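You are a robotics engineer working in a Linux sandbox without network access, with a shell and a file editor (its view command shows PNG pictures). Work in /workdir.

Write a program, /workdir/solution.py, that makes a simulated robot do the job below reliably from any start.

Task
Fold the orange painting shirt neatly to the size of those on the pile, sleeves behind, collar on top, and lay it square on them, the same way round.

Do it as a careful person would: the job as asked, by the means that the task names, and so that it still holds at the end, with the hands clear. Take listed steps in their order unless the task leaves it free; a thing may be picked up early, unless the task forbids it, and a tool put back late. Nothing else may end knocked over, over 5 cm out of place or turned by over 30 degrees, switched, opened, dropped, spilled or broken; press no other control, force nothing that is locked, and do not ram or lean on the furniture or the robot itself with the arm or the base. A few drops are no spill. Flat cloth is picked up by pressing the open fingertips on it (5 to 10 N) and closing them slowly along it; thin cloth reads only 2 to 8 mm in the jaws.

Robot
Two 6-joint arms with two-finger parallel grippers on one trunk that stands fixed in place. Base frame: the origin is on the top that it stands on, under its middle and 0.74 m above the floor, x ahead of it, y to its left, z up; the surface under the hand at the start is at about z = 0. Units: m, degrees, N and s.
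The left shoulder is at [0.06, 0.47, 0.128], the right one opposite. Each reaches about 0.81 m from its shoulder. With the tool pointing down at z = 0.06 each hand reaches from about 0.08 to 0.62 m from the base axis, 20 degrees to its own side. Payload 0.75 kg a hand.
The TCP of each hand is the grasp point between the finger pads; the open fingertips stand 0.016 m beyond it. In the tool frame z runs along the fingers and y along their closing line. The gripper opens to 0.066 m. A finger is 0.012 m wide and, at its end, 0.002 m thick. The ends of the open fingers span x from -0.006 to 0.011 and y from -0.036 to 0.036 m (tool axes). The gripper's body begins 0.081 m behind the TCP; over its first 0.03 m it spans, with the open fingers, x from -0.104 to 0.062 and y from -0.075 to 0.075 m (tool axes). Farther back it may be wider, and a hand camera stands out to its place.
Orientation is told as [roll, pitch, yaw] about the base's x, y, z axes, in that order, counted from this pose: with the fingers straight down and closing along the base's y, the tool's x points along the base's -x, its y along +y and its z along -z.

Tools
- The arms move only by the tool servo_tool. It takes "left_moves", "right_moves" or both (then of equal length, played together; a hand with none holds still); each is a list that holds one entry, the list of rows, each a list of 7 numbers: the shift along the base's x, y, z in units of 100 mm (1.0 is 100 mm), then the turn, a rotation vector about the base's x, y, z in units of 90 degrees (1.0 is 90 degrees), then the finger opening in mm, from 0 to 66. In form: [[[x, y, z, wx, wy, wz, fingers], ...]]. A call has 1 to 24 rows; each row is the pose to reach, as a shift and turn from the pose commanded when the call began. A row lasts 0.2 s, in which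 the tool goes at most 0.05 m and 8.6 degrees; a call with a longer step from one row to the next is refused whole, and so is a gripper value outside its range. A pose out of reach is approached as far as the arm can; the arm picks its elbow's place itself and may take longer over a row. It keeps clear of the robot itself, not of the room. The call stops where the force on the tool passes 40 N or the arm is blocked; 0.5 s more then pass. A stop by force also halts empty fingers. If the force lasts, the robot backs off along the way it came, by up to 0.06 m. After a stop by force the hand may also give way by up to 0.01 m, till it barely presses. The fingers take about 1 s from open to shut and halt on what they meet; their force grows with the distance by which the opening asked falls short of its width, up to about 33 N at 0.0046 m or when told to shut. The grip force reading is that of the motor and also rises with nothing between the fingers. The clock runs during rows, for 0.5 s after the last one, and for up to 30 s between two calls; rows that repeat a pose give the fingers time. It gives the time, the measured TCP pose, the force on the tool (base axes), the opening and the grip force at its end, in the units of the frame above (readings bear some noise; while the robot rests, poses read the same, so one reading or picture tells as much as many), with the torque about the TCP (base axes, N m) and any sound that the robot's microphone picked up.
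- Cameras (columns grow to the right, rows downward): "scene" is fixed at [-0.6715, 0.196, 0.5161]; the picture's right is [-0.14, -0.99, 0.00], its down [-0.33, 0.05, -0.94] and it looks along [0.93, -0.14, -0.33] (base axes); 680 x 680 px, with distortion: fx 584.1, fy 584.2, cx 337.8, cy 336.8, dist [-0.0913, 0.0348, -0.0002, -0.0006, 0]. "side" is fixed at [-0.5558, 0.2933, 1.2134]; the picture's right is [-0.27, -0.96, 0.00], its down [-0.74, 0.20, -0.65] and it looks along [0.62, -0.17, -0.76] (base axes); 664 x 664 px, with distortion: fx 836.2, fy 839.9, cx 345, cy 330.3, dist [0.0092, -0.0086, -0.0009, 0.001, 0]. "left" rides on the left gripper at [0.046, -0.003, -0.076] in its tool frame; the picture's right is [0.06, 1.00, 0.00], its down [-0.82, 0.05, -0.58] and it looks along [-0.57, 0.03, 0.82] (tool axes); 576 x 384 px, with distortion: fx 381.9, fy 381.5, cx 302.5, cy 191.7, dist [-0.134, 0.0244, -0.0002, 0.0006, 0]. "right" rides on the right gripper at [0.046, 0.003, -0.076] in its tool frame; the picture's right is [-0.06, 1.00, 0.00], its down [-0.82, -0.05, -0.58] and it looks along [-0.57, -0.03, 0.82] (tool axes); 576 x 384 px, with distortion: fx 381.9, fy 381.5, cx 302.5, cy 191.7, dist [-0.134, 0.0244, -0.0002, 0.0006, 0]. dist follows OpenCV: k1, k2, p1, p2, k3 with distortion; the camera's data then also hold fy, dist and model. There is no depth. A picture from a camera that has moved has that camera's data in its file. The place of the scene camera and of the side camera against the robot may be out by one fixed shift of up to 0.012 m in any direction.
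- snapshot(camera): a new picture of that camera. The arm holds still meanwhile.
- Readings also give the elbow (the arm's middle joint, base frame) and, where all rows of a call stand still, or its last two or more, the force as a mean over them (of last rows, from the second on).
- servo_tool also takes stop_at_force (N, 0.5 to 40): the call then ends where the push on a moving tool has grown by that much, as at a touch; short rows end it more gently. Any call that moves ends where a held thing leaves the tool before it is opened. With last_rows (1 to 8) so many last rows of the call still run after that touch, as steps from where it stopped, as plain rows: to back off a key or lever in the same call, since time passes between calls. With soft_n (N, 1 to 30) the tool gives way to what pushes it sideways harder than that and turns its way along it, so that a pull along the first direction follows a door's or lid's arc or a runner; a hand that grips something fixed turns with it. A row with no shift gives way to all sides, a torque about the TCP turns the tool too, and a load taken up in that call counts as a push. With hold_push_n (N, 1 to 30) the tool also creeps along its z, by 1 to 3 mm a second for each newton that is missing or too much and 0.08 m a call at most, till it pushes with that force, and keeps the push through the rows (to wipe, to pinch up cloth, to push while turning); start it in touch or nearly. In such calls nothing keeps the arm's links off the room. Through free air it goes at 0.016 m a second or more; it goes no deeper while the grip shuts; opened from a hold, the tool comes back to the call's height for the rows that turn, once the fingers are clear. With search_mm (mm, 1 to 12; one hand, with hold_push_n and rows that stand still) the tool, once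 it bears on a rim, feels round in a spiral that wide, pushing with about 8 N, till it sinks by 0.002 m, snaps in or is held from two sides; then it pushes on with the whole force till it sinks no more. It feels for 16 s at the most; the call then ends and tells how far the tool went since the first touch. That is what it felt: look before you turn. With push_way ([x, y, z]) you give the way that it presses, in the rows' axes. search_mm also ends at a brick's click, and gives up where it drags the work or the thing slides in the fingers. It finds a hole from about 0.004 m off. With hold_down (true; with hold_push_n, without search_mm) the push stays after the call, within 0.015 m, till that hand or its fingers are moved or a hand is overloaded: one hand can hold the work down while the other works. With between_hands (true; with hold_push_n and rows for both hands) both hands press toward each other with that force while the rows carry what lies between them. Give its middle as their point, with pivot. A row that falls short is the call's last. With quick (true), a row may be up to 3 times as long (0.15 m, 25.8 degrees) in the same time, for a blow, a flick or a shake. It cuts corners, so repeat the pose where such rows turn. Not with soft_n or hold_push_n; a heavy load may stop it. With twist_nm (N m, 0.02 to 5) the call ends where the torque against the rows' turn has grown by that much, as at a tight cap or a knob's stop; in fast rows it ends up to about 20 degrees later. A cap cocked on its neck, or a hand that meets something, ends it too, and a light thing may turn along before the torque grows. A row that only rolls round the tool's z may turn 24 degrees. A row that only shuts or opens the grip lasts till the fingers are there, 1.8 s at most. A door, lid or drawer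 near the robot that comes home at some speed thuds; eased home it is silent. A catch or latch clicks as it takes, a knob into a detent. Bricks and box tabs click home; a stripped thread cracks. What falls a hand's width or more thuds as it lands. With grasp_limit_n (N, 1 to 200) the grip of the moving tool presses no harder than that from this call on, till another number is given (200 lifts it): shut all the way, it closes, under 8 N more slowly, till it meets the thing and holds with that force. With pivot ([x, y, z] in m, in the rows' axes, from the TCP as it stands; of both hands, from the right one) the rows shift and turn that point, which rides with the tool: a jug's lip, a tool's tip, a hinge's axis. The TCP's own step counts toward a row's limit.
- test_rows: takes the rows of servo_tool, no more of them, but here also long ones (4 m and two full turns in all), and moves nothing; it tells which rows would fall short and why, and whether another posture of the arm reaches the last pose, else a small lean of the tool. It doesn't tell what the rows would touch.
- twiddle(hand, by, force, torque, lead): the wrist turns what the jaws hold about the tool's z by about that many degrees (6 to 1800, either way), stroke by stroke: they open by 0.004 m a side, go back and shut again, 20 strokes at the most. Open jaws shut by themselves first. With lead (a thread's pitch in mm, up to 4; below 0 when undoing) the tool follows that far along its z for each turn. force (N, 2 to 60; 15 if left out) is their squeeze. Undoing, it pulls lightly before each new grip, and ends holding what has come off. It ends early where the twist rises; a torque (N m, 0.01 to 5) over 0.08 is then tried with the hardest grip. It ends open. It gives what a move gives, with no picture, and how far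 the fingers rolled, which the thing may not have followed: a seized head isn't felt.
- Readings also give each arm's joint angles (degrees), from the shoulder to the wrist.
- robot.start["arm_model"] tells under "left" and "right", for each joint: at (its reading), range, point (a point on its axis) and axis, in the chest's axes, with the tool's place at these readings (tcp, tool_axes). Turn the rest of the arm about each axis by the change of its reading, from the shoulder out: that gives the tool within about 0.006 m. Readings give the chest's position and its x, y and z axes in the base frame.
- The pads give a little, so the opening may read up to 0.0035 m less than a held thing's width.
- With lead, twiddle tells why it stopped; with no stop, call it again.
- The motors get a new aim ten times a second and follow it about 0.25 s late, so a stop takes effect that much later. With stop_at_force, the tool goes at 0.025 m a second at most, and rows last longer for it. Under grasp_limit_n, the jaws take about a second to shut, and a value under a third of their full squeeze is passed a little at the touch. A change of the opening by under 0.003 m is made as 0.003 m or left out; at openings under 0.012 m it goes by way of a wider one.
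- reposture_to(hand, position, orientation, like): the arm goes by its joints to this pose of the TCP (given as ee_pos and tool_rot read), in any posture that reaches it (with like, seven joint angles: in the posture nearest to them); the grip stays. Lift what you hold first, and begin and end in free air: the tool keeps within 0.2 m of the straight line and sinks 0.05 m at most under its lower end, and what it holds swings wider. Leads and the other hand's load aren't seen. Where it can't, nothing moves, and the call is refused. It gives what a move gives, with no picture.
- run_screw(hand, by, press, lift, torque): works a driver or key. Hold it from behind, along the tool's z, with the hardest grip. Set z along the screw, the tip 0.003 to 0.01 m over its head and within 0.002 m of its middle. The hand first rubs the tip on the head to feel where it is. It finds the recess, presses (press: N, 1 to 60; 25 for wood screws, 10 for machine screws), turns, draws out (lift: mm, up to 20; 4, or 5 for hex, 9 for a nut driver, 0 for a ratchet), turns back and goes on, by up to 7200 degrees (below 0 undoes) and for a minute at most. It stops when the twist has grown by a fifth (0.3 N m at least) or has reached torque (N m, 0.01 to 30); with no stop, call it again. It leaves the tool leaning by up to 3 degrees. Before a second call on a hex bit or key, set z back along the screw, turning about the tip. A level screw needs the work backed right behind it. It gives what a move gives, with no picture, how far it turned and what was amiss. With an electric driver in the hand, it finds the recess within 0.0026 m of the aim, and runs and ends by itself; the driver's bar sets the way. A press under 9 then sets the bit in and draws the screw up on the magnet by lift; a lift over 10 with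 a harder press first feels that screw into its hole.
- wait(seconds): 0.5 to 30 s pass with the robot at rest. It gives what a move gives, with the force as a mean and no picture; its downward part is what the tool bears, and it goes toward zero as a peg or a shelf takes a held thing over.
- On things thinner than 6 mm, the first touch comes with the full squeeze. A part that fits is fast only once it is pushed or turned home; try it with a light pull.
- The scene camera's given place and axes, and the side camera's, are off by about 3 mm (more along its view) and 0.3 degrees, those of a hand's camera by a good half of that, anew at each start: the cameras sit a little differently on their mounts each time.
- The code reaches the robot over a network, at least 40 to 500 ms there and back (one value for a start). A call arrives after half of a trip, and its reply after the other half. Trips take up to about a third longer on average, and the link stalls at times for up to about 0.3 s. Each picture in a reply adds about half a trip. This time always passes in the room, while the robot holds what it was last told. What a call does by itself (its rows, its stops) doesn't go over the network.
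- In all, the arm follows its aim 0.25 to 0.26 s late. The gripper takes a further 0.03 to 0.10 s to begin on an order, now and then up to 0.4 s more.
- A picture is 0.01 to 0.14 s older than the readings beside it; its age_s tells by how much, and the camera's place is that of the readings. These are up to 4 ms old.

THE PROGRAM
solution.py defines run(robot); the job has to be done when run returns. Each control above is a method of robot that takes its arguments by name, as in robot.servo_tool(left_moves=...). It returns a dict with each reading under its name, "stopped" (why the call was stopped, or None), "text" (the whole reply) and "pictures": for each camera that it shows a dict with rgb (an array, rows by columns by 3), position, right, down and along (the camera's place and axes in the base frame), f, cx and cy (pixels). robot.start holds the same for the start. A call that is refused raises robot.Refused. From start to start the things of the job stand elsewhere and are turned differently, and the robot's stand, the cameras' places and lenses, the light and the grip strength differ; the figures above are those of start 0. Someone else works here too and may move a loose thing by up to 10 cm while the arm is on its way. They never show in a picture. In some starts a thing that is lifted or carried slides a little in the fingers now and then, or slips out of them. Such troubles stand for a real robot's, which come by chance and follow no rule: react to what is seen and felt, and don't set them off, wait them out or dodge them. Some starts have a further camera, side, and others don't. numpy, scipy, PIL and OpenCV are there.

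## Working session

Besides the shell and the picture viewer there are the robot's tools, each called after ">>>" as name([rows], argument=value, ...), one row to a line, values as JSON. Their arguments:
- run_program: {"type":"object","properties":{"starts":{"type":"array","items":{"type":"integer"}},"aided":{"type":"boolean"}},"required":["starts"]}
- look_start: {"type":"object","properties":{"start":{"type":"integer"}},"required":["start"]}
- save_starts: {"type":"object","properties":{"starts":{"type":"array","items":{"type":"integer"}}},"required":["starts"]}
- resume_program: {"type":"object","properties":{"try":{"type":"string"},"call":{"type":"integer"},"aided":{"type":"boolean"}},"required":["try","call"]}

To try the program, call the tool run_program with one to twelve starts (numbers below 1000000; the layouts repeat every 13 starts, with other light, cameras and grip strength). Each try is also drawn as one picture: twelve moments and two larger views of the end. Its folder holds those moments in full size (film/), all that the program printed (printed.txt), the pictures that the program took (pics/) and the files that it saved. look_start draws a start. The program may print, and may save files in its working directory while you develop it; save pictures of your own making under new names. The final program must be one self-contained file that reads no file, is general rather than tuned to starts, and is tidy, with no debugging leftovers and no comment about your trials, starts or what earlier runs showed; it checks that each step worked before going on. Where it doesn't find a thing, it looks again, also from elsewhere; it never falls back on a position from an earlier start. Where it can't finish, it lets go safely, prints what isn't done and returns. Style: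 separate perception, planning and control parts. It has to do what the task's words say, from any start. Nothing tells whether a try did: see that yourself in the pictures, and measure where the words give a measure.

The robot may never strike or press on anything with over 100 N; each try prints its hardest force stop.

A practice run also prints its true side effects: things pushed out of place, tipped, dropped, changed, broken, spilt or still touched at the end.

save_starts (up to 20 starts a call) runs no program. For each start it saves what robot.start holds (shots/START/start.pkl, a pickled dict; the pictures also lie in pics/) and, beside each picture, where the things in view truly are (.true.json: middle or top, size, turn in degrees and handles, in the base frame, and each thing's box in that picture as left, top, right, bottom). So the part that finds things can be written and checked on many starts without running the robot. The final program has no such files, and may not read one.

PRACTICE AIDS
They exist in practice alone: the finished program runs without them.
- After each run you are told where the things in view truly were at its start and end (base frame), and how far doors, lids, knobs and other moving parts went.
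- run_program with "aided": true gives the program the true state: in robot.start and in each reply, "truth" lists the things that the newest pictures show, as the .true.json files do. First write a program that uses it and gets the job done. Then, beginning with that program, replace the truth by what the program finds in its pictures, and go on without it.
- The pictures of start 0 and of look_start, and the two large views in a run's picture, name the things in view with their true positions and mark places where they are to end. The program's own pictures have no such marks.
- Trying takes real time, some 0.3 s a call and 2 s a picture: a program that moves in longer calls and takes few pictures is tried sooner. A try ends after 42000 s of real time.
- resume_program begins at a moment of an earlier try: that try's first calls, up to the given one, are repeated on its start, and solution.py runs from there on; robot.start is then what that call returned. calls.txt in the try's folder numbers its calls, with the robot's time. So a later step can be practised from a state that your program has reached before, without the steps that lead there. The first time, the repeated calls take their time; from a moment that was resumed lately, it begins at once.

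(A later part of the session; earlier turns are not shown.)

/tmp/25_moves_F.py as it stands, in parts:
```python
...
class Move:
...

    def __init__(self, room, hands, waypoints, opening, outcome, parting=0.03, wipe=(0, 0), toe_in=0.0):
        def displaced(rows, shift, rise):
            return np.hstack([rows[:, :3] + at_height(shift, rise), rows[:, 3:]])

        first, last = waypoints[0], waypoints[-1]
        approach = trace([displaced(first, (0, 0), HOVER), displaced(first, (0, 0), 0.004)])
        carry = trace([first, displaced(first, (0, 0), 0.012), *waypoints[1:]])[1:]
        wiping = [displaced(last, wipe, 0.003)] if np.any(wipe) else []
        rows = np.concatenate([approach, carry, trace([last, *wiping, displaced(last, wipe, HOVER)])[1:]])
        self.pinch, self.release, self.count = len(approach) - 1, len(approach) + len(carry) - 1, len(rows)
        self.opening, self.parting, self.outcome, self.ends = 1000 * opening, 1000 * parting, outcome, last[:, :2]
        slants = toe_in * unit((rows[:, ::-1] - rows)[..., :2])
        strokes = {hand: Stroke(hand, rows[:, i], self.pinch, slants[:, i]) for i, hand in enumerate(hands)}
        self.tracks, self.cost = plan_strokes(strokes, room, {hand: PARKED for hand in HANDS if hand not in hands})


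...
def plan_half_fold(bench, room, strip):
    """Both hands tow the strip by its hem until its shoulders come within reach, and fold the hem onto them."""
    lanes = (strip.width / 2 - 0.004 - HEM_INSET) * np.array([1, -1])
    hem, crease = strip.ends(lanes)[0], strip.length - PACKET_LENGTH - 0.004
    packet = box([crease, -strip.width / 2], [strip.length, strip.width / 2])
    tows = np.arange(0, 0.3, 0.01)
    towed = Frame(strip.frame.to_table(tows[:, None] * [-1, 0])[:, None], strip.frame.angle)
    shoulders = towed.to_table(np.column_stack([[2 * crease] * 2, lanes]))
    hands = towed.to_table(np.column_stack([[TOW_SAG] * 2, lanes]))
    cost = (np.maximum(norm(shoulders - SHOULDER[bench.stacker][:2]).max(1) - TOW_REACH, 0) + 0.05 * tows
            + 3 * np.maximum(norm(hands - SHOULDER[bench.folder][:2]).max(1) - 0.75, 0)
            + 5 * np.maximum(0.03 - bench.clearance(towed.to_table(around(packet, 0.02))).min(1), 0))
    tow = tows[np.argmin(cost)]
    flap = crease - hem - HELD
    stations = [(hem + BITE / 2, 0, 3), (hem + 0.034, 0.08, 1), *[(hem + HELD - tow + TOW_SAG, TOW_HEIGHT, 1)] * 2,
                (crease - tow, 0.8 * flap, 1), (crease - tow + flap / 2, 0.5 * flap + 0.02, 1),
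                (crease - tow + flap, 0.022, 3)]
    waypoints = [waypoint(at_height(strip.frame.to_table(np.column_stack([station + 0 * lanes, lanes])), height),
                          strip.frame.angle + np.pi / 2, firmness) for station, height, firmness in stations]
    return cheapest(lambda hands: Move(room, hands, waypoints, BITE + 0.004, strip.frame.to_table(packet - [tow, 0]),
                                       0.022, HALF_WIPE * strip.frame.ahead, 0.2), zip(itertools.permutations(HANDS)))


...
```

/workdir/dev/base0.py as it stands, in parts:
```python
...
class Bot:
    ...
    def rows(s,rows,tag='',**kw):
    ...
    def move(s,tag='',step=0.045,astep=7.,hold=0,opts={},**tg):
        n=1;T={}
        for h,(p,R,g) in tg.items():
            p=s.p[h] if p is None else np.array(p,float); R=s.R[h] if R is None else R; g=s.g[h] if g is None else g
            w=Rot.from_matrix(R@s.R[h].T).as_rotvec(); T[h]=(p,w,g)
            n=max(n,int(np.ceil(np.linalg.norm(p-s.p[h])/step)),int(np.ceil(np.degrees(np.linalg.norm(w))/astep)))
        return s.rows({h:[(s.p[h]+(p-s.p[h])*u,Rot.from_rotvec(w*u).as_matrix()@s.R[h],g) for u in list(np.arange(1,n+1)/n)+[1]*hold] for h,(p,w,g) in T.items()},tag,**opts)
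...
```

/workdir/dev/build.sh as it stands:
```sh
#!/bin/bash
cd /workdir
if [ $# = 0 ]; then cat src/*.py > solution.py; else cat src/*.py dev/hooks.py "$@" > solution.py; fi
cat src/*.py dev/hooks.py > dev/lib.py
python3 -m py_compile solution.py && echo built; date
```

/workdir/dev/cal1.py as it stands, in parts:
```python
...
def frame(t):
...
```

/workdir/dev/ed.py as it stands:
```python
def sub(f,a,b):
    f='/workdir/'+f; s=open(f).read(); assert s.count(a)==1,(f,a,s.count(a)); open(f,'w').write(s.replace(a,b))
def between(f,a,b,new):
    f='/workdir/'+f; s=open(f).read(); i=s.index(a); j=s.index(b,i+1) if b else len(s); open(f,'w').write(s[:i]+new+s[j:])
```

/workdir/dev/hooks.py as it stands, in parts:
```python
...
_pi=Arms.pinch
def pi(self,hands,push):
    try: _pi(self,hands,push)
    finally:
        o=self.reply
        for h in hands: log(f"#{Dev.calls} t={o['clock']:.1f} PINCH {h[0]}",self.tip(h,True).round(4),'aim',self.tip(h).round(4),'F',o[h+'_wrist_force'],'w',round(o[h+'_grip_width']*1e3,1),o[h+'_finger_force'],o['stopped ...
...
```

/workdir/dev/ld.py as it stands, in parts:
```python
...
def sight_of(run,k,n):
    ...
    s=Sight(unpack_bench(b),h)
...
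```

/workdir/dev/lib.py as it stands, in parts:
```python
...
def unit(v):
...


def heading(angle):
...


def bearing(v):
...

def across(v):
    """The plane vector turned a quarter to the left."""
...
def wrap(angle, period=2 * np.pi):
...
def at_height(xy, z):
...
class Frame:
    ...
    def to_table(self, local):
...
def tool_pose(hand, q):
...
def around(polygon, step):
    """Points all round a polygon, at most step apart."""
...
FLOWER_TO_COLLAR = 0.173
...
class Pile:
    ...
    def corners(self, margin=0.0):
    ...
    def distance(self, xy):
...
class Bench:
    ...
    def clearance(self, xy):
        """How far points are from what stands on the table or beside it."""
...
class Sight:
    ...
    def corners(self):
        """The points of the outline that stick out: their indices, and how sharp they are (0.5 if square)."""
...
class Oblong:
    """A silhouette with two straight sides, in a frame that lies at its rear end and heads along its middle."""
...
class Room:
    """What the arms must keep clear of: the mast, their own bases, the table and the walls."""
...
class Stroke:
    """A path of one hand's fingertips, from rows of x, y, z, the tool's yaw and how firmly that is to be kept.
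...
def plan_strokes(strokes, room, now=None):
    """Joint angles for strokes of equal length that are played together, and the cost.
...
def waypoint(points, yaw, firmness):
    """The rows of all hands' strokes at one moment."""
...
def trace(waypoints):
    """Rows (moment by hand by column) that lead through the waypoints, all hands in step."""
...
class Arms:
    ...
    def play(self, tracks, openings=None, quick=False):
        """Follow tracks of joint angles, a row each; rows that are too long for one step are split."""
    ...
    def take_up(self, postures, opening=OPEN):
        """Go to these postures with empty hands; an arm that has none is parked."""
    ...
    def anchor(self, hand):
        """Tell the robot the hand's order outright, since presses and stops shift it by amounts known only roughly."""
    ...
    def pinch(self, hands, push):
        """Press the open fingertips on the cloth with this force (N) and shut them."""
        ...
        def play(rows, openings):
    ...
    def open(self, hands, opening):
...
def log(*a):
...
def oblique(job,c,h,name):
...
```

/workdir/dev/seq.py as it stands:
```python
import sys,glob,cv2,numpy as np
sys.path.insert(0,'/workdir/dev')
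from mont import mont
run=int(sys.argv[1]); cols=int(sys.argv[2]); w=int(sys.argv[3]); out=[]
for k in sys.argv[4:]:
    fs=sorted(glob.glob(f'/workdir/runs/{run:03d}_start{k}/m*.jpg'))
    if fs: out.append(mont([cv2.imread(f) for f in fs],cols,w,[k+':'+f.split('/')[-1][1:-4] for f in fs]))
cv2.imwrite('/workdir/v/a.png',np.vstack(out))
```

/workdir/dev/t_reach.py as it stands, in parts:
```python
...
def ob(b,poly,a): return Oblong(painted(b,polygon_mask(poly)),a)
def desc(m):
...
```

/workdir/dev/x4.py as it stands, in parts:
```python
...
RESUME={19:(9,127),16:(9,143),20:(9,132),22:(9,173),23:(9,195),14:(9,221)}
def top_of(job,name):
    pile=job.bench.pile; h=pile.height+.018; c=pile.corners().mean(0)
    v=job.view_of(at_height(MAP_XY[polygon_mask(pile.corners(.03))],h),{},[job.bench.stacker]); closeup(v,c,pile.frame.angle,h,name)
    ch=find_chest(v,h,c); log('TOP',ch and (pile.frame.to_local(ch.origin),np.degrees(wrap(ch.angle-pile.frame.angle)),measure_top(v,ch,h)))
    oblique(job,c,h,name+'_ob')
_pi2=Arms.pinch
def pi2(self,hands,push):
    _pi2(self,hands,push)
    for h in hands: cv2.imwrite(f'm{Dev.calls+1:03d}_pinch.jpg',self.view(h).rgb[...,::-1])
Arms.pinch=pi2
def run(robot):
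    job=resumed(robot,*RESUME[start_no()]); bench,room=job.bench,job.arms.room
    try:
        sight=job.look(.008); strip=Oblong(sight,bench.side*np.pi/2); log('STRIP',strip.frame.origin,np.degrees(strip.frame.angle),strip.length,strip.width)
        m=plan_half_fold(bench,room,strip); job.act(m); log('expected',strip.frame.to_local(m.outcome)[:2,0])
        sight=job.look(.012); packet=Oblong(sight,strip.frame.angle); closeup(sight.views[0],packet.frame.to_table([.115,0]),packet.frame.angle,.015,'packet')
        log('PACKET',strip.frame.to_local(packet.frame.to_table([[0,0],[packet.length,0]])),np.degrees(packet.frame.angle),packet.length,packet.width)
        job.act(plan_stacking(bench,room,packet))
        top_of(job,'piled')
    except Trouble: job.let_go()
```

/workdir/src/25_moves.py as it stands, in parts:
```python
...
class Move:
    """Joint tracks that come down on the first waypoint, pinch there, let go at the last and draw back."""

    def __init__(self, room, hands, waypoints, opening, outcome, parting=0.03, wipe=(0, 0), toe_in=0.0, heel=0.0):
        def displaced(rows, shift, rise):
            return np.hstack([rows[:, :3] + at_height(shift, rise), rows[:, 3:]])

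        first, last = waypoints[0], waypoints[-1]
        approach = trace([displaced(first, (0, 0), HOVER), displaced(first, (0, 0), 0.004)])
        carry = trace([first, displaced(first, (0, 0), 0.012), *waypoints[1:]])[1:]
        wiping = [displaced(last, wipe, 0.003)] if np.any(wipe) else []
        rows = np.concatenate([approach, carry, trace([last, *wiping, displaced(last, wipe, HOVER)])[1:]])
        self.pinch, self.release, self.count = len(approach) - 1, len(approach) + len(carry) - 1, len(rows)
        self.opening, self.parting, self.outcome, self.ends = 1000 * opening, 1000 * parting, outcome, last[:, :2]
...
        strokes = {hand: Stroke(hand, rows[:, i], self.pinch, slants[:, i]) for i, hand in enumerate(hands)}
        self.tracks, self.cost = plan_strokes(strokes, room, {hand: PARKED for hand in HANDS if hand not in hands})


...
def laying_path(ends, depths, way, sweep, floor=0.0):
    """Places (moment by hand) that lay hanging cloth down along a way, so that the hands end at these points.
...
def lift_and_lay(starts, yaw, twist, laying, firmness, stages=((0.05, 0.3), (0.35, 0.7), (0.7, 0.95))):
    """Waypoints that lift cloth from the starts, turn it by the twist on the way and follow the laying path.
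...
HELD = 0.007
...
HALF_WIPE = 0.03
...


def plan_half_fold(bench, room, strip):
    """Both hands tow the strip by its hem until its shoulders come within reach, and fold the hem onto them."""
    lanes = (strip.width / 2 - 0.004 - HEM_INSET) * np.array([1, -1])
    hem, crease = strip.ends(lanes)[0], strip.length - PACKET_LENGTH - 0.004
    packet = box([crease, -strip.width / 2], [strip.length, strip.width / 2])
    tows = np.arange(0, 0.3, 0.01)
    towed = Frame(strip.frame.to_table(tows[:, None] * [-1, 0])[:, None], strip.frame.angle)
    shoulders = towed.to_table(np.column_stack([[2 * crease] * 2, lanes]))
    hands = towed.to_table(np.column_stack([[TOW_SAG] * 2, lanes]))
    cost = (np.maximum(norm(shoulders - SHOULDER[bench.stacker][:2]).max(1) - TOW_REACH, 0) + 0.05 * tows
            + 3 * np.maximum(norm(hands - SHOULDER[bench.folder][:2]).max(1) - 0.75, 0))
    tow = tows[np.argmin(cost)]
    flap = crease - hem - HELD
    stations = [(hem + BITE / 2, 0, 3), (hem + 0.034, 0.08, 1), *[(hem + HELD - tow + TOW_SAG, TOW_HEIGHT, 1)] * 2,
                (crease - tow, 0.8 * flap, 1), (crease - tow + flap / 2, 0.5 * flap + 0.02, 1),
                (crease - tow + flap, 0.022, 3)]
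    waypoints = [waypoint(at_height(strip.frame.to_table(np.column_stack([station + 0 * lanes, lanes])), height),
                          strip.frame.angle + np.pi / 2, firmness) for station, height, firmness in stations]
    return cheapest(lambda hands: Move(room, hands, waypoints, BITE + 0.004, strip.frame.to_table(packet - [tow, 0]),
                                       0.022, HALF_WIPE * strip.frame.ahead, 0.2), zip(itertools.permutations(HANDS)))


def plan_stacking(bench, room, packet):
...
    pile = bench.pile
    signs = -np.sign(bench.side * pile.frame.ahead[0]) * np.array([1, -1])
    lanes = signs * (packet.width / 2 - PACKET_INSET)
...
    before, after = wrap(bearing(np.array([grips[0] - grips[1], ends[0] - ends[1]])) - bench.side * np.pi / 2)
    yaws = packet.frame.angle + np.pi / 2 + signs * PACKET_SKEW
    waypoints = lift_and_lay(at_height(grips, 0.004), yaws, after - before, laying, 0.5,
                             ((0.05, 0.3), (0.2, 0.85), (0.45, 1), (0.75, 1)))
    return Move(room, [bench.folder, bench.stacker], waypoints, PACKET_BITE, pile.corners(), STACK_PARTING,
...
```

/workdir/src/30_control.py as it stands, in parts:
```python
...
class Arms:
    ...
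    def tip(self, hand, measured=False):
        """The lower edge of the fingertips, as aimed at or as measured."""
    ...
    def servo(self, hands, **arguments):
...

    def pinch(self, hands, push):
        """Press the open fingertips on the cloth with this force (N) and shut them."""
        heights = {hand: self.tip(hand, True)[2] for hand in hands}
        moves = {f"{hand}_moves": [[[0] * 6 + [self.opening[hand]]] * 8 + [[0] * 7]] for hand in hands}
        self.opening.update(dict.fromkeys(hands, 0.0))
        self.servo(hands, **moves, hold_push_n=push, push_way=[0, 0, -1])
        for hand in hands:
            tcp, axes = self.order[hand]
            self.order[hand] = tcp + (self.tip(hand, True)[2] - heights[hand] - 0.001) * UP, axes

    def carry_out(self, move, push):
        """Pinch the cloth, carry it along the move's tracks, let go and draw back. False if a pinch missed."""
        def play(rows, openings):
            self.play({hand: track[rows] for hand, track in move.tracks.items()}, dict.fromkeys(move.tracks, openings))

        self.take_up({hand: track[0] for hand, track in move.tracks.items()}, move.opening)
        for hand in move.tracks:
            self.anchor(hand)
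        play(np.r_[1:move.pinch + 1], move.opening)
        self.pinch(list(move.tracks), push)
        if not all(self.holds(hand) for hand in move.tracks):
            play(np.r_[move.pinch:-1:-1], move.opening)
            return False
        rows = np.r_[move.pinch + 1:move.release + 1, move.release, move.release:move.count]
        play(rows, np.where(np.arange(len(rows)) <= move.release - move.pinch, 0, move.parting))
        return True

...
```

View /workdir/v/a.png

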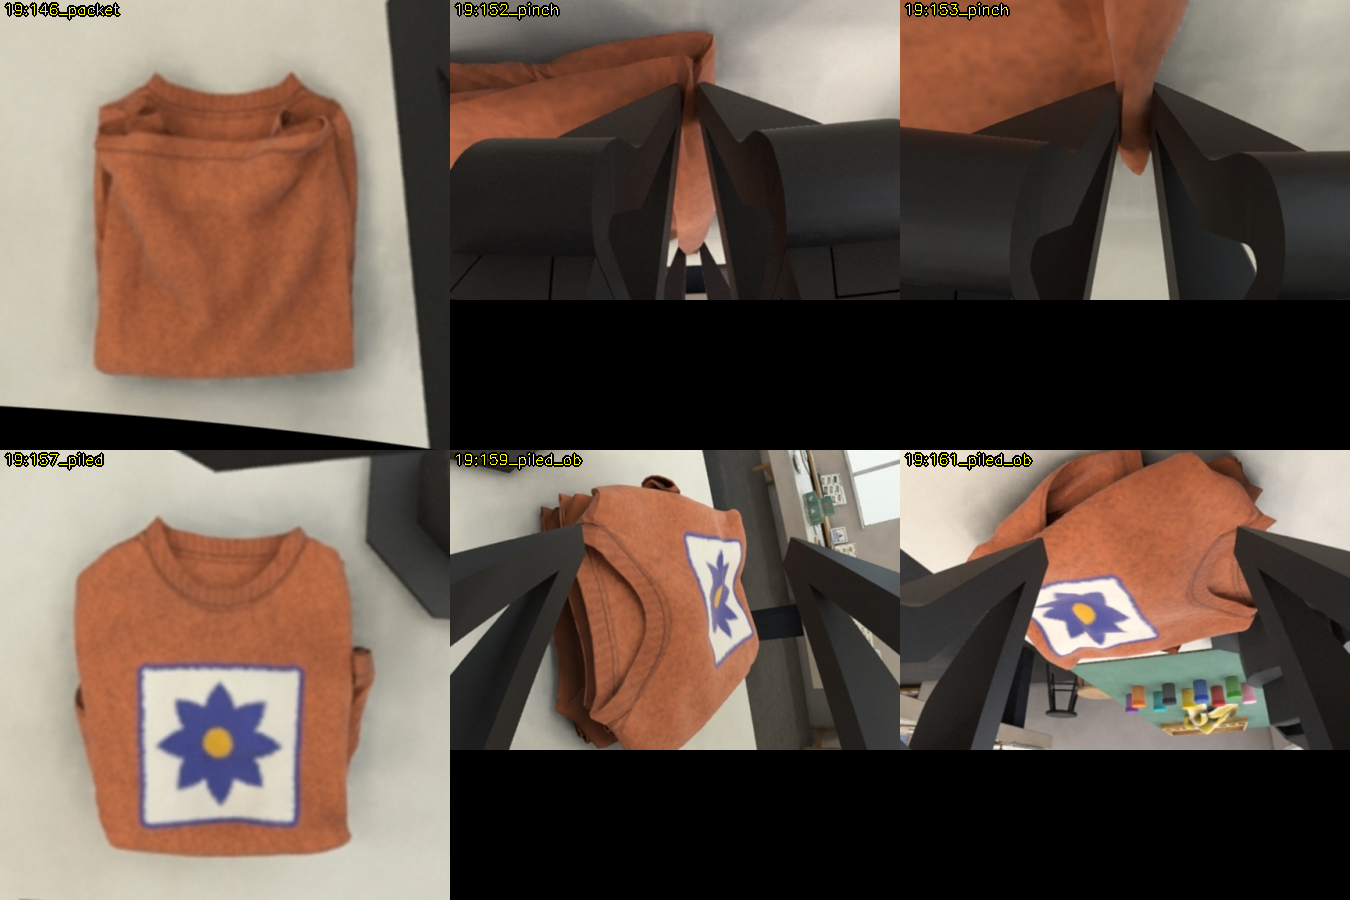

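```bash
cd /workdir && cp src/25_moves.py /tmp/25_moves_F.py && dev/py - <<'E'
from ed import *
f='src/25_moves.py'
sub(f,"toe_in=0.0):","toe_in=0.0, heel=0.0):")
sub(f,"""        slants = toe_in * unit((rows[:, ::-1] - rows)[..., :2])
""","""        inward = unit((rows[:, ::-1] - rows)[..., :2])
        slants = toe_in * inward + heel * across(inward[:, :1])
""")
between(f,"PACKET_LENGTH = ","def plan_half_fold",'''PACKET_LENGTH = 0.222
TOW_HEIGHT, TOW_SAG, TOW_REACH = 0.17, 0.073, 0.56
HALF_WIPE = 0.03
PACKET_BITE, PACKET_INSET, PACKET_BACK, PACKET_SKEW, PACKET_TOE, PACKET_HEEL, STACK_SPREAD = 0.052, 0.026, 0.018, 0.0, 0.2, 0.1, 0.0
STACK_SWEEP, STACK_WIPE, STACK_PARTING, STACK_FLOOR, STACK_HELD = 0.03, 0.025, 0.024, 0.014, 0.03


''')
sub(f,"""
            + 5 * np.maximum(0.03 - bench.clearance(towed.to_table(around(packet, 0.02))).min(1), 0))""",")")
between(f,"def plan_stacking",None,'''def plan_stacking(bench, room, packet):
    """Both hands lift the folded shirt by its shoulders and hem, and lay it on the pile with its other face up."""
    pile = bench.pile
    signs = -np.sign(bench.side * pile.frame.ahead[0]) * np.array([1, -1])
    lanes = signs * (packet.width / 2 - PACKET_INSET)
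    grips = packet.frame.to_table(np.column_stack([packet.ends(lanes)[1] - PACKET_BACK, lanes]))
    ends = pile.frame.to_table(np.column_stack([[FLOWER_TO_COLLAR - STACK_HELD] * 2, -lanes - signs * STACK_SPREAD]))
    laying = laying_path(ends, [PACKET_LENGTH - STACK_HELD] * 2, pile.frame.ahead, STACK_SWEEP, pile.height + STACK_FLOOR)
    before, after = wrap(bearing(np.array([grips[0] - grips[1], ends[0] - ends[1]])) - bench.side * np.pi / 2)
    yaws = packet.frame.angle + np.pi / 2 + signs * PACKET_SKEW
    waypoints = lift_and_lay(at_height(grips, 0.004), yaws, after - before, laying, 0.5,
                             ((0.05, 0.3), (0.2, 0.85), (0.45, 1), (0.75, 1)))
    return Move(room, [bench.folder, bench.stacker], waypoints, PACKET_BITE, pile.corners(), STACK_PARTING,
                STACK_WIPE * heading(pile.frame.angle - signs * PACKET_SKEW), PACKET_TOE, -signs[0] * PACKET_HEEL)


''')
E
dev/build.sh dev/x4.py; dev/py - <<'E'
from t_reach import *
s=sight_of(9,19,127); b=s.bench; room=Room(*b.walls); st=Oblong(s,b.side*np.pi/2); m=plan_half_fold(b,room,st); print(desc(m),m.outcome,b.pile.distance(m.outcome))
m=plan_stacking(b,room,ob(b,m.outcome,st.frame.angle)); print(desc(m))
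for h,t in m.tracks.items(): print(tool_pose(h,t[m.pinch])[1][:,2])
E
```

```text
built
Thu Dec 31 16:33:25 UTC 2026
cost 0.10 n 26 | l r0.44 tilt16 tw-0 r0.60 tilt17 tw1 | r r0.58 tilt11 tw-0 r0.38 tilt5 tw0 [[ 0.1163  0.108 ]
 [ 0.1148 -0.118 ]
 [ 0.3071 -0.1193]
 [ 0.3086  0.1067]] [0.0523 0.2776 0.2886 0.0631]
cost 0.70 n 35 | r r0.38 tilt27 tw1 r0.66 tilt28 tw1 | l r0.61 tilt12 tw-20 r0.17 tilt11 tw6
[ 0.4461  0.0888 -0.8905]
[ 0.2075 -0.0521 -0.9768]
```

>>> resume_program(try="009_start19", call=128)

```text
start 19: the program ran to its end; ended at 329 s after 34 calls; force stops 0; side effects: none; picture: runs/012_start19/film.png
truly, at the start (base frame, m): orange painting shirt middle [0.215, -0.261, 0.028], its own corners (two of the hem, then the upper outer ends) [[0.28, -0.268, 0.002], [0.238, -0.187, 0.002], [0.204, -0.165, 0.001], [0.272, -0.335, 0.001]], the middle of its top edge [0.113, -0.256, 0.002], 20% lying open; folded orange shirt middle [0.219, 0.263, 0.031], turned 93.0 degrees; orange paint pot middle [0.349, 0.74, 0.024], turned -90.0 degrees; folded orange shirt middle [0.208, 0.257, 0.01], turned 90.0 degrees; black paint pot middle [0.275, 0.74, 0.024], turned -90.0 degrees; blue paint pot middle [0.201, 0.74, 0.024], turned -90.0 degrees; purple paint pot middle [0.386, 0.81, 0.024], turned -90.0 degrees; teal paint pot middle [0.312, 0.81, 0.024], turned -90.0 degrees; yellow paint pot middle [0.238, 0.81, 0.024], turned -90.0 degrees; green paint pot middle [0.127, 0.74, 0.024], turned -90.0 degrees; red paint pot middle [0.164, 0.81, 0.024], turned -90.0 degrees
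truly, at the end (base frame, m): orange painting shirt middle [0.213, 0.256, 0.058], its own corners (two of the hem, then the upper outer ends) [[0.114, 0.206, 0.065], [0.101, 0.306, 0.058], [0.22, 0.24, 0.056], [0.223, 0.296, 0.061]], the middle of its top edge [0.134, 0.254, 0.063], 26% lying open; folded orange shirt middle [0.215, 0.263, 0.031], turned 93.0 degrees; folded orange shirt middle [0.204, 0.257, 0.01], turned 91.0 degrees
```

```bash
cd /workdir && cat > dev/rs.sh <<'E'
#!/bin/bash
cd /workdir; d=$(ls -d runs/* | tail -1); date; echo $d
grep "STRIP\|PACKET\|TOP\|PINCH\|expected\|^ \[\|MOVE\|LETGO" $d/log.txt | cut -c1-170
[ -z "$KEEP" ] && rm -f $(ls $d/m*pinch.jpg | head -2); b=$(basename $d); dev/py dev/seq.py $((10#${b%%_*})) 3 450 ${b##*start}
E
chmod +x dev/rs.sh; dev/rs.sh
```

```text
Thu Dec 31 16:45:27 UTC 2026
runs/012_start19
STRIP [0.212  0.1142] -90.30309413310108 0.43050000000000066 0.19171519782784058
MOVE half_fold 0.11 26 from [[0.28, 0.099, 0.0], [0.144, 0.105, 0.0]] to [[0.279, -0.087, 0.022], [0.143, -0.091, 0.022]] (7,)
#138 t=280.6 PINCH l [0.2795 0.0949 0.0057] aim [0.2798 0.0988 0.004 ] F [1.1, -1.1, 8.4] w 2.9 10.0 
#138 t=280.6 PINCH r [0.1467 0.1071 0.0081] aim [0.1441 0.1046 0.004 ] F [-1.0, -2.2, 11.1] w 2.6 28.6 
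expected [0.0045 0.2305]
PACKET [[ 0.0217 -0.0154]
 [ 0.2361 -0.0079]] -88.29253594442997 0.21450000000000047 0.1994335921667906
MOVE stacking 0.63 35 from [[0.128, -0.092, 0.004], [0.276, -0.094, 0.004]] to [[0.153, 0.184, 0.063], [0.145, 0.331, 0.063]] (7,)
#151 t=309.1 PINCH r [ 0.127  -0.0904  0.0081] aim [ 0.1283 -0.0916  0.008 ] F [0.6, 1.4, 9.4] w 6.4 7.3 
#151 t=309.1 PINCH l [ 0.2782 -0.0969  0.0108] aim [ 0.2758 -0.0942  0.008 ] F [0.9, -2.5, 7.6] w 5.4 18.8 
TOP (array([ 0.0063, -0.0004]), np.float64(5.899346779343881), (np.float64(0.049999999999999926), np.float64(0.194)))
```

View /workdir/v/a.png

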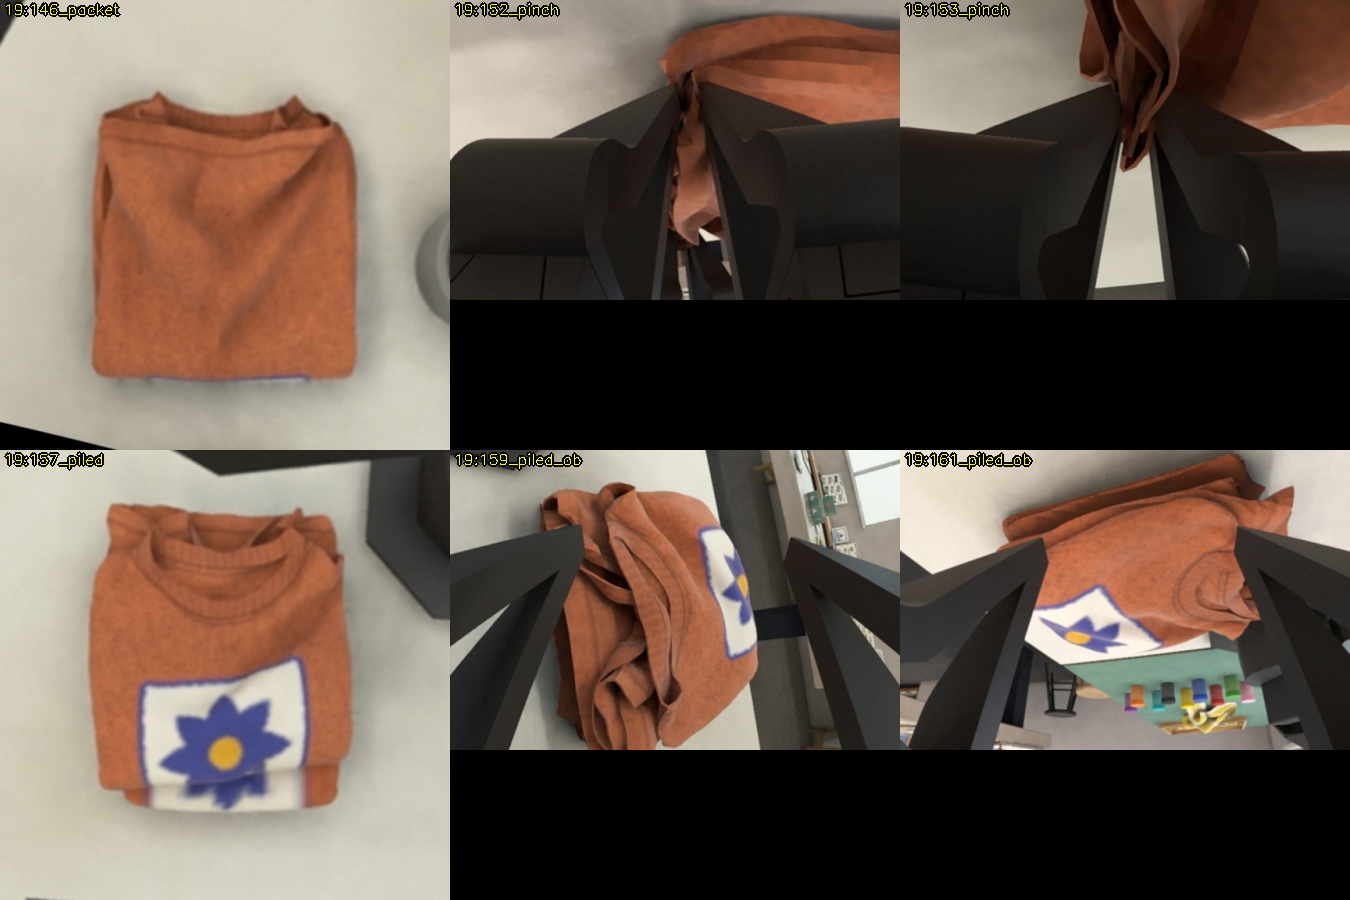

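```bash
cd /workdir && dev/py - <<'E'
from ed import *
f='dev/x4.py'
sub(f,"def top_of(job,name):","def top_of(job,name,ob=True):")
sub(f,"    oblique(job,c,h,name+'_ob')","    if ob: oblique(job,c,h,name+'_ob')")
sub(f,"def run(robot):\n","""def iron(job,s0,s1,t0,t1,z,op=20):
    b=job.bench; p=b.pile; signs=np.sign(b.side*p.frame.ahead[0])*np.array([1,-1]); H=[b.folder,b.stacker]
    rows=trace([waypoint(at_height(p.frame.to_table(np.column_stack([[s]*2,signs*t])),p.height+zz),p.frame.angle,0.1) for s,t,zz in ((s0-.02,t0,.1),(s0,t0,z),(s0*.67+s1*.33,t0*.67+t1*.33,z),(s0*.33+s1*.67,t0*.33+t1*.67,z),(s1,t1,z),(s1,t1,z),(s1,t1,.1))])
    inward=unit((rows[:,::-1]-rows)[...,:2]); tr,_=plan_strokes({h:Stroke(h,rows[:,i],-9,.25*inward[:,i]) for i,h in enumerate(H)},job.arms.room)
    job.arms.take_up({h:t[0] for h,t in tr.items()},op)
    for h in H: job.arms.anchor(h)
    job.arms.play({h:t[1:5] for h,t in tr.items()}); job.arms.play({h:t[5:] for h,t in tr.items()})
PACKET_LENGTH=.236; STACK_WIPE=0; PACKET_BITE=.05; PACKET_BACK=.022; STACK_HELD=.028; STACK_SWEEP=.015
def run(robot):
""")
sub(f,"        top_of(job,'piled')","        top_of(job,'piled',False); iron(job,.07,.18,.055,.068,.018,4); top_of(job,'ironed')")
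E
dev/build.sh dev/x4.py
```

```text
built
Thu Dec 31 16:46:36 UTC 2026
```

>>> resume_program(try="009_start19", call=128)

```text
start 19: the program ran to its end; ended at 336 s after 41 calls; force stops 0; side effects: none; picture: runs/013_start19/film.png
truly, at the start (base frame, m): orange painting shirt middle [0.215, -0.261, 0.028], its own corners (two of the hem, then the upper outer ends) [[0.28, -0.268, 0.002], [0.238, -0.187, 0.002], [0.204, -0.165, 0.001], [0.272, -0.335, 0.001]], the middle of its top edge [0.113, -0.256, 0.002], 20% lying open; folded orange shirt middle [0.219, 0.263, 0.031], turned 93.0 degrees; orange paint pot middle [0.349, 0.74, 0.024], turned -90.0 degrees; folded orange shirt middle [0.208, 0.257, 0.01], turned 90.0 degrees; black paint pot middle [0.275, 0.74, 0.024], turned -90.0 degrees; blue paint pot middle [0.201, 0.74, 0.024], turned -90.0 degrees; purple paint pot middle [0.386, 0.81, 0.024], turned -90.0 degrees; teal paint pot middle [0.312, 0.81, 0.024], turned -90.0 degrees; yellow paint pot middle [0.238, 0.81, 0.024], turned -90.0 degrees; green paint pot middle [0.127, 0.74, 0.024], turned -90.0 degrees; red paint pot middle [0.164, 0.81, 0.024], turned -90.0 degrees
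truly, at the end (base frame, m): orange painting shirt middle [0.138, 0.241, 0.057], its own corners (two of the hem, then the upper outer ends) [[0.035, 0.209, 0.068], [0.053, 0.317, 0.055], [0.123, 0.227, 0.052], [0.134, 0.271, 0.047]], the middle of its top edge [0.044, 0.258, 0.051], 25% lying open; folded orange shirt middle [0.145, 0.245, 0.031], turned 80.0 degrees; folded orange shirt middle [0.135, 0.248, 0.01], turned 78.0 degrees
```

```bash
cd /workdir && dev/rs.sh; grep -v view runs/013*/log.txt | tail -14 | cut -c1-150
```

```text
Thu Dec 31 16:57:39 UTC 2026
runs/013_start19
STRIP [0.212  0.1142] -90.3063187944402 0.43050000000000066 0.191809348504377
MOVE half_fold 0.17 25 from [[0.28, 0.099, 0.0], [0.144, 0.103, 0.0]] to [[0.279, -0.059, 0.022], [0.143, -0.061, 0.022]] (7,)
#138 t=277.3 PINCH l [0.2787 0.0951 0.0058] aim [0.2799 0.0988 0.004 ] F [-0.1, 0.6, 8.5] w 2.6 27.8 
#138 t=277.3 PINCH r [0.1465 0.1048 0.0083] aim [0.1441 0.1025 0.004 ] F [-0.8, -2.5, 8.7] w 2.6 28.6 
expected [-0.0095  0.2305]
PACKET [[ 0.0063 -0.0101]
 [ 0.2338 -0.007 ]] -89.52703268153998 0.22750000000000048 0.20032006818520026
MOVE stacking 0.37 34 from [[0.129, -0.082, 0.004], [0.278, -0.08, 0.004]] to [[0.152, 0.183, 0.063], [0.143, 0.331, 0.063]] (7,)
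#151 t=305.7 PINCH r [ 0.1283 -0.0817  0.0074] aim [ 0.1293 -0.0817  0.008 ] F [0.3, -1.1, 8.4] w 6.4 12.6 
#151 t=305.7 PINCH l [ 0.279  -0.0842  0.0113] aim [ 0.2777 -0.0805  0.008 ] F [0.8, -1.4, 7.5] w 6.7 14.0 
TOP (array([0.0124, 0.004 ]), np.float64(1.4421193572524909), (np.float64(0.04399999999999992), np.float64(0.198)))
TOP (array([0.1035, 0.0375]), np.float64(-18.34765836644303), None)
#156 t=318.9 r=524 r n=11q tip [ 0.205 -0.403  0.341] err [-0.3 -5.5 -3.9] q [ 25 -42 100   0 105 -16] F [0.9, 0.4, 1.6] w 65.9 0.2  
TOP (array([0.0124, 0.004 ]), np.float64(1.4421193572524909), (np.float64(0.04399999999999992), np.float64(0.198)))
#158 t=322.4 r=529 l n=11q tip [0.239 0.318 0.137] err [-0.8 -0.5 -3.5] q [ 24 -13 122  18  85  11] F [2.0, -0.5, 0.9] w 4.2 0.0  
#158 t=322.4 r=529 r n=11q tip [0.245 0.208 0.137] err [-5.6 -0.6  2.8] q [71 48 39 14 52 61] F [-1.8, -8.1, -1.0] w 4.2 0.1  
#161 t=325.4 r=543 r n=4 tip [0.189 0.2   0.055] err [3.4 0.9 3.8] q [76 53 41 12 57 67] F [2.0, 4.1, 3.4] w 3.8 0.0  
#161 t=325.4 r=543 l n=4 tip [0.182 0.319 0.055] err [-0.2  1.4  0.5] q [ 27  -6 136  22  75   6] F [2.7, -1.9, -0.8] w 4.2 0.0  
#162 t=327.0 r=578 r n=5 tip [0.116 0.187 0.137] err [ 1.9 -1.6 -8.2] q [82 44 42  9 63 76] F [-0.7, 2.8, -0.1] w 4.2 0.0  
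#162 t=327.0 r=578 l n=5 tip [0.108 0.323 0.137] err [ 0.2  0.2 -0. ] q [ 39 -19 133  23  96  14] F [-0.6, -1.3, -1.4] w 4.2 0.0  
#163 t=330.2 r=589 l n=12q tip [0.247 0.264 0.455] err [-0.6 -1.3 -1.1] q [ 21 -11  59  40 118 121] F [-1.8, 0.3, -4.2] w 65.6 0.0  
#163 t=330.2 r=589 r n=12q tip [ 0.205 -0.4    0.343] err [-1.1  0.6  0.8] q [ 25 -42 100   0 105  76] F [1.1, 0.4, 2.5] w 65.6 0.1  
TOP (array([0.1035, 0.0375]), np.float64(-18.34765836644303), None)
#165 t=333.3 r=595 l n=11q tip [0.083 0.278 0.142] err [-1.3  1.7  1.5] q [114  11 119 -30 114  36] F [-0.7, 0.1, 1.4] w 65.6 0.1  
#167 t=336.1 r=601 l n=10q tip [0.204 0.401 0.341] err [-0.8 -0.9 -1. ] q [ 25 -42 100   0 105  36] F [0.4, 0.1, -1.1] w 65.6 0.0  
#167 t=336.1 r=601 r n=10q tip [0.187 0.114 0.124] err [-0.1 -0.6  3.2] q [78 33 62  0 62  1] F [-1.2, -5.0, -0.7] w 65.6 0.0  
```

View /workdir/v/a.png

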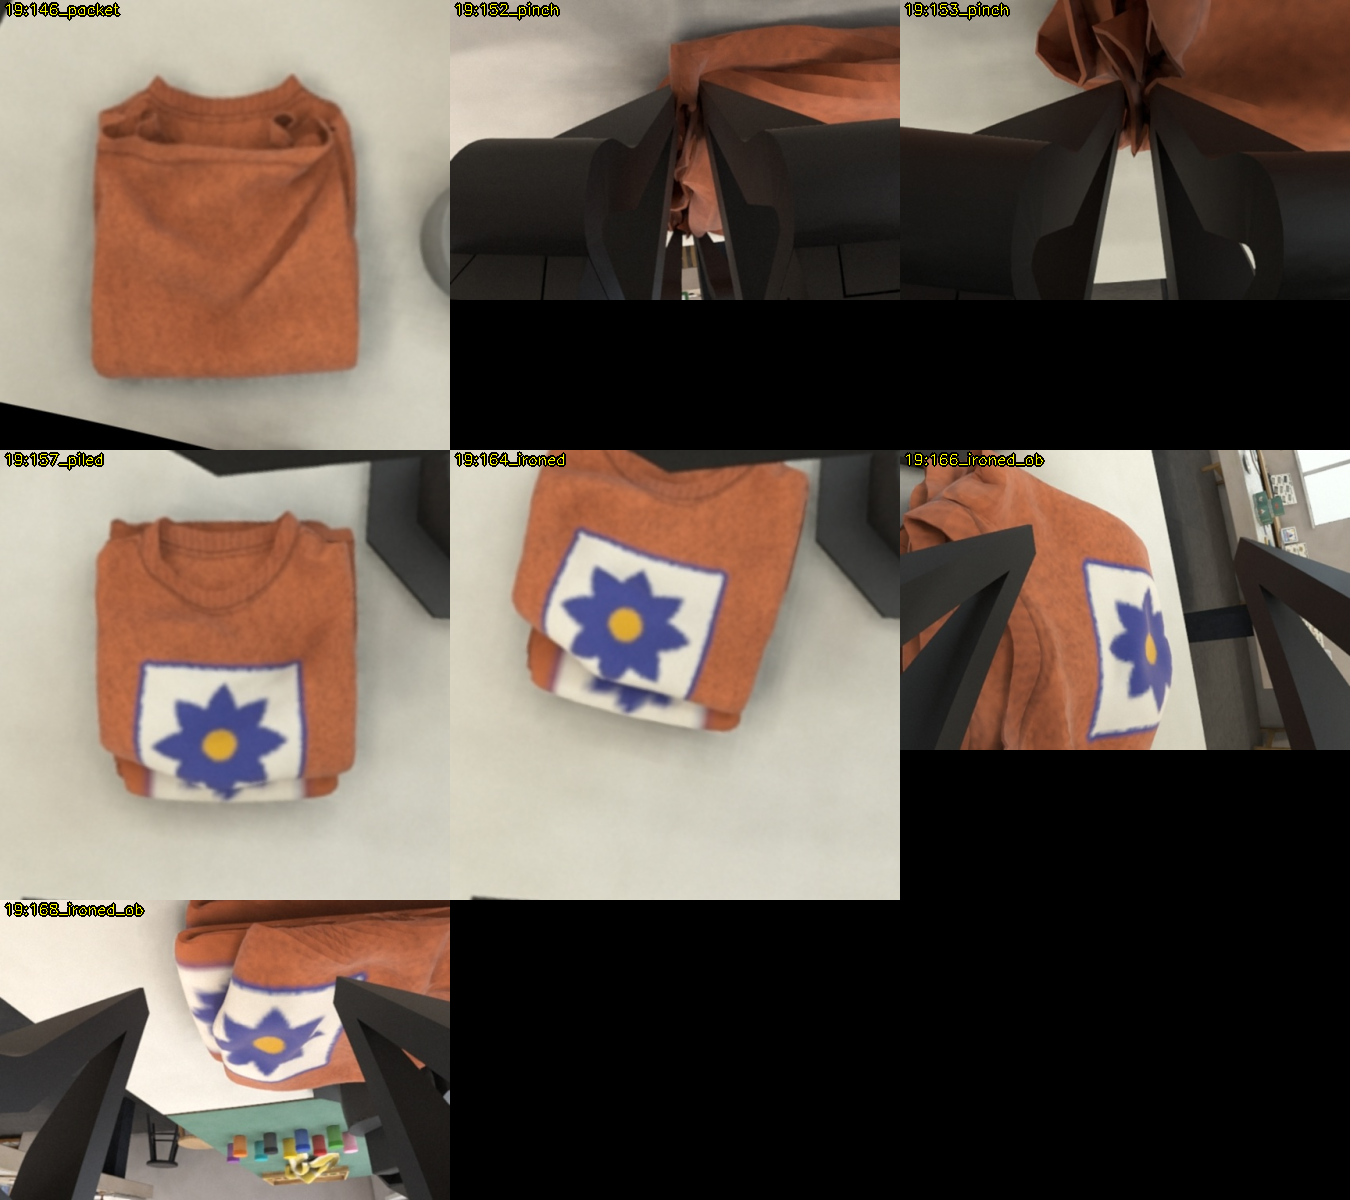

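```bash
cd /workdir && ls runs/011_start19/film runs/011_start19/pics | head -40; python3 -c "
import json;d=json.load(open('shots/19/pics/'+[f for f in __import__('os').listdir('shots/19/pics') if 'true' in f][0]));print([t for t in d['things'] if 'shirt' in t['name']])"; python3 -c "
import pickle
print([k for k in range(33) if 'side' in pickle.load(open(f'/workdir/shots/{k}/start.pkl','rb'))['pictures']])"
```

```text
runs/011_start19/film:
00_260s.png
01_260s.png
02_280s.png
03_280s.png
04_280s.png
05_299s.png
06_299s.png
07_317s.png
08_317s.png
09_317s.png
10_323s.png
11_323s.png

runs/011_start19/pics:
158_side.json
158_side.png
159_left.json
159_left.png
160_right.json
160_right.png
162_left.json
162_left.png
164_right.json
164_right.png
171_left.json
171_left.png
172_right.json
172_right.png
176_left.json
176_left.png
178_left.json
178_left.png
185_right.json
185_right.png
186_left.json
186_left.png
191_left.json
191_left.png
193_left.json
[{'name': 'orange painting shirt', 'centre': [0.215, -0.261, 0.028], 'corners': [[0.318, -0.323, 0.013], [0.213, -0.148, 0.011], [0.092, -0.231, 0.008], [0.227, -0.359, 0.038]], 'top_z': 0.073, 'own_corners': [[0.28, -0.268, 0.002], [0.238, -0.187, 0.002], [0.204, -0.165, 0.001], [0.272, -0.335, 0.001]], 'lies_open': 0.2, 'neck': [0.113, -0.256, 0.002], 'box': [167, 394, 276, 487]}, {'name': 'folded orange shirt', 'centre': [0.219, 0.263, 0.031], 'size': [0.189, 0.229, 0.021], 'yaw': 93.0, 'tilt': 0, 'foot_top_z': [0.021, 0.042], 'box': [405, 330, 524, 406]}, {'name': 'folded orange shirt', 'centre': [0.208, 0.257, 0.01], 'size': [0.189, 0.229, 0.021], 'yaw': 90.0, 'tilt': 0, 'foot_top_z': [-0.002, 0.022], 'box': [402, 354, 517, 413]}]
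[0, 1, 2, 3, 4, 5, 6, 7, 8, 9, 10, 11, 12, 13, 14, 15, 16, 17, 18, 19, 20, 21, 22, 23, 24, 25, 26, 27, 28, 29, 30, 31, 32]
```

View /workdir/runs/011_start19/film.png

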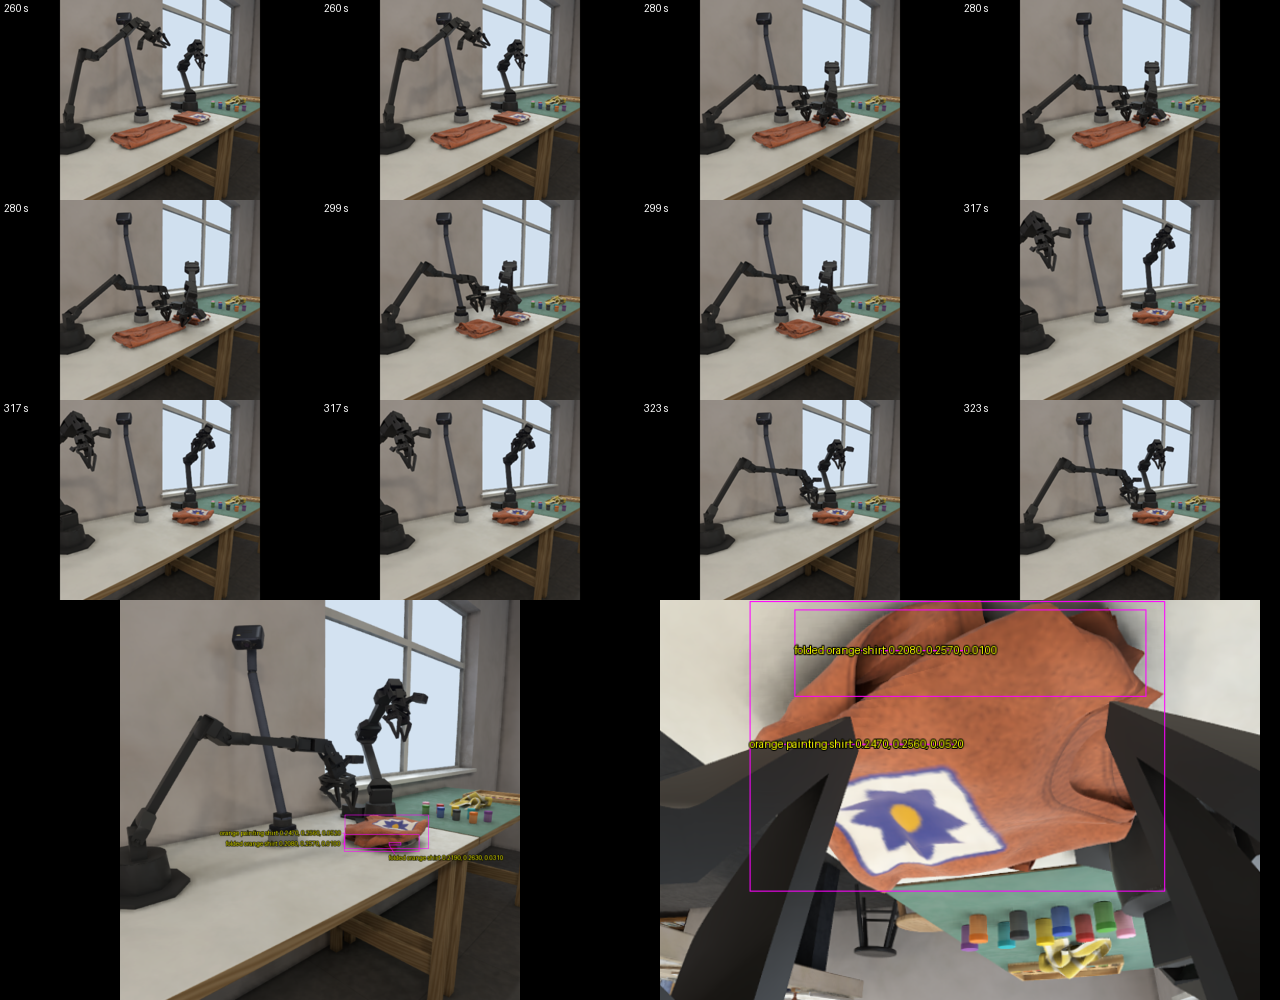

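```bash
cd /workdir && dev/py - <<'E'
from ed import *
f='src/25_moves.py'
sub(f,"toe_in=0.0, heel=0.0):","toe_in=0.0, heel=0.0, tuck=(0, 0)):")
sub(f,"carry = trace([first, displaced(first, (0, 0), 0.012),","self.tuck = np.asarray(tuck, float)\n        carry = trace([first, displaced(first, tuck, 0.012),")
sub(f,"PACKET_TOE, -signs[0] * PACKET_HEEL)","PACKET_TOE, -signs[0] * PACKET_HEEL, tuck)")
sub(f,"""    waypoints = lift_and_lay(at_height(grips, 0.004), yaws, after - before, laying, 0.5,
                             ((0.05, 0.3), (0.2, 0.85), (0.45, 1), (0.75, 1)))
""","""    tuck = -PACKET_TUCK * packet.frame.ahead
    waypoints = lift_and_lay(at_height(grips + tuck, 0.004), yaws, after - before, laying, 0.5,
                             ((0.05, 0.3), (0.2, 0.85), (0.45, 1), (0.75, 1)))
    waypoints[0][:, :2] = grips
""")
sub(f,"HALF_WIPE = 0.03","HALF_WIPE = 0.03\nPACKET_TUCK = 0.025")
f='src/30_control.py'
between(f,"    def pinch(","    def carry_out",'''    def pinch(self, hands, push, tuck):
        """Press the open fingertips on the cloth with this force (N) and shut them, shifting by the tuck meanwhile."""
        heights = {hand: self.tip(hand, True)[2] for hand in hands}
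        shares = np.r_[np.zeros(7), 0.25, 0.5, 0.75, 1, 1]
        moves = {f"{hand}_moves": [[[*(10 * shifted * tuck), 0, 0, 0, 0, (1 - shut) * self.opening[hand]]
                                    for shifted, shut in zip(shares, np.r_[0, shares])]] for hand in hands}
        self.opening.update(dict.fromkeys(hands, 0.0))
        self.servo(hands, **moves, hold_push_n=push, push_way=[0, 0, -1])
        for hand in hands:
            tcp, axes = self.order[hand]
            self.order[hand] = tcp + at_height(tuck, self.tip(hand, True)[2] - heights[hand] - 0.001), axes

''')
sub(f,"self.pinch(list(move.tracks), push)","self.pinch(list(move.tracks), push, move.tuck)")
sub('dev/hooks.py',"def pi(self,hands,push):\n    try: _pi(self,hands,push)","def pi(self,hands,*a):\n    try: _pi(self,hands,*a)")
f='dev/x4.py'
sub(f,"def pi2(self,hands,push):\n    _pi2(self,hands,push)\n    for h in hands:","def pi2(self,hands,push,tuck):\n    _pi2(self,hands,push,tuck)\n    for h in hands:")
between(f,"PACKET_LENGTH=.236","def run","PACKET_LENGTH=.236; STACK_WIPE=.04; PACKET_BITE=.05; PACKET_BACK=.022; STACK_HELD=.05; STACK_SWEEP=.015; STACK_FLOOR=.022\n")
sub(f,"top_of(job,'piled',False); iron(job,.07,.18,.055,.068,.018,4); top_of(job,'ironed')","top_of(job,'piled')")
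E
dev/build.sh dev/x4.py
```

```text
built
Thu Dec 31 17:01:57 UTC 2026
```

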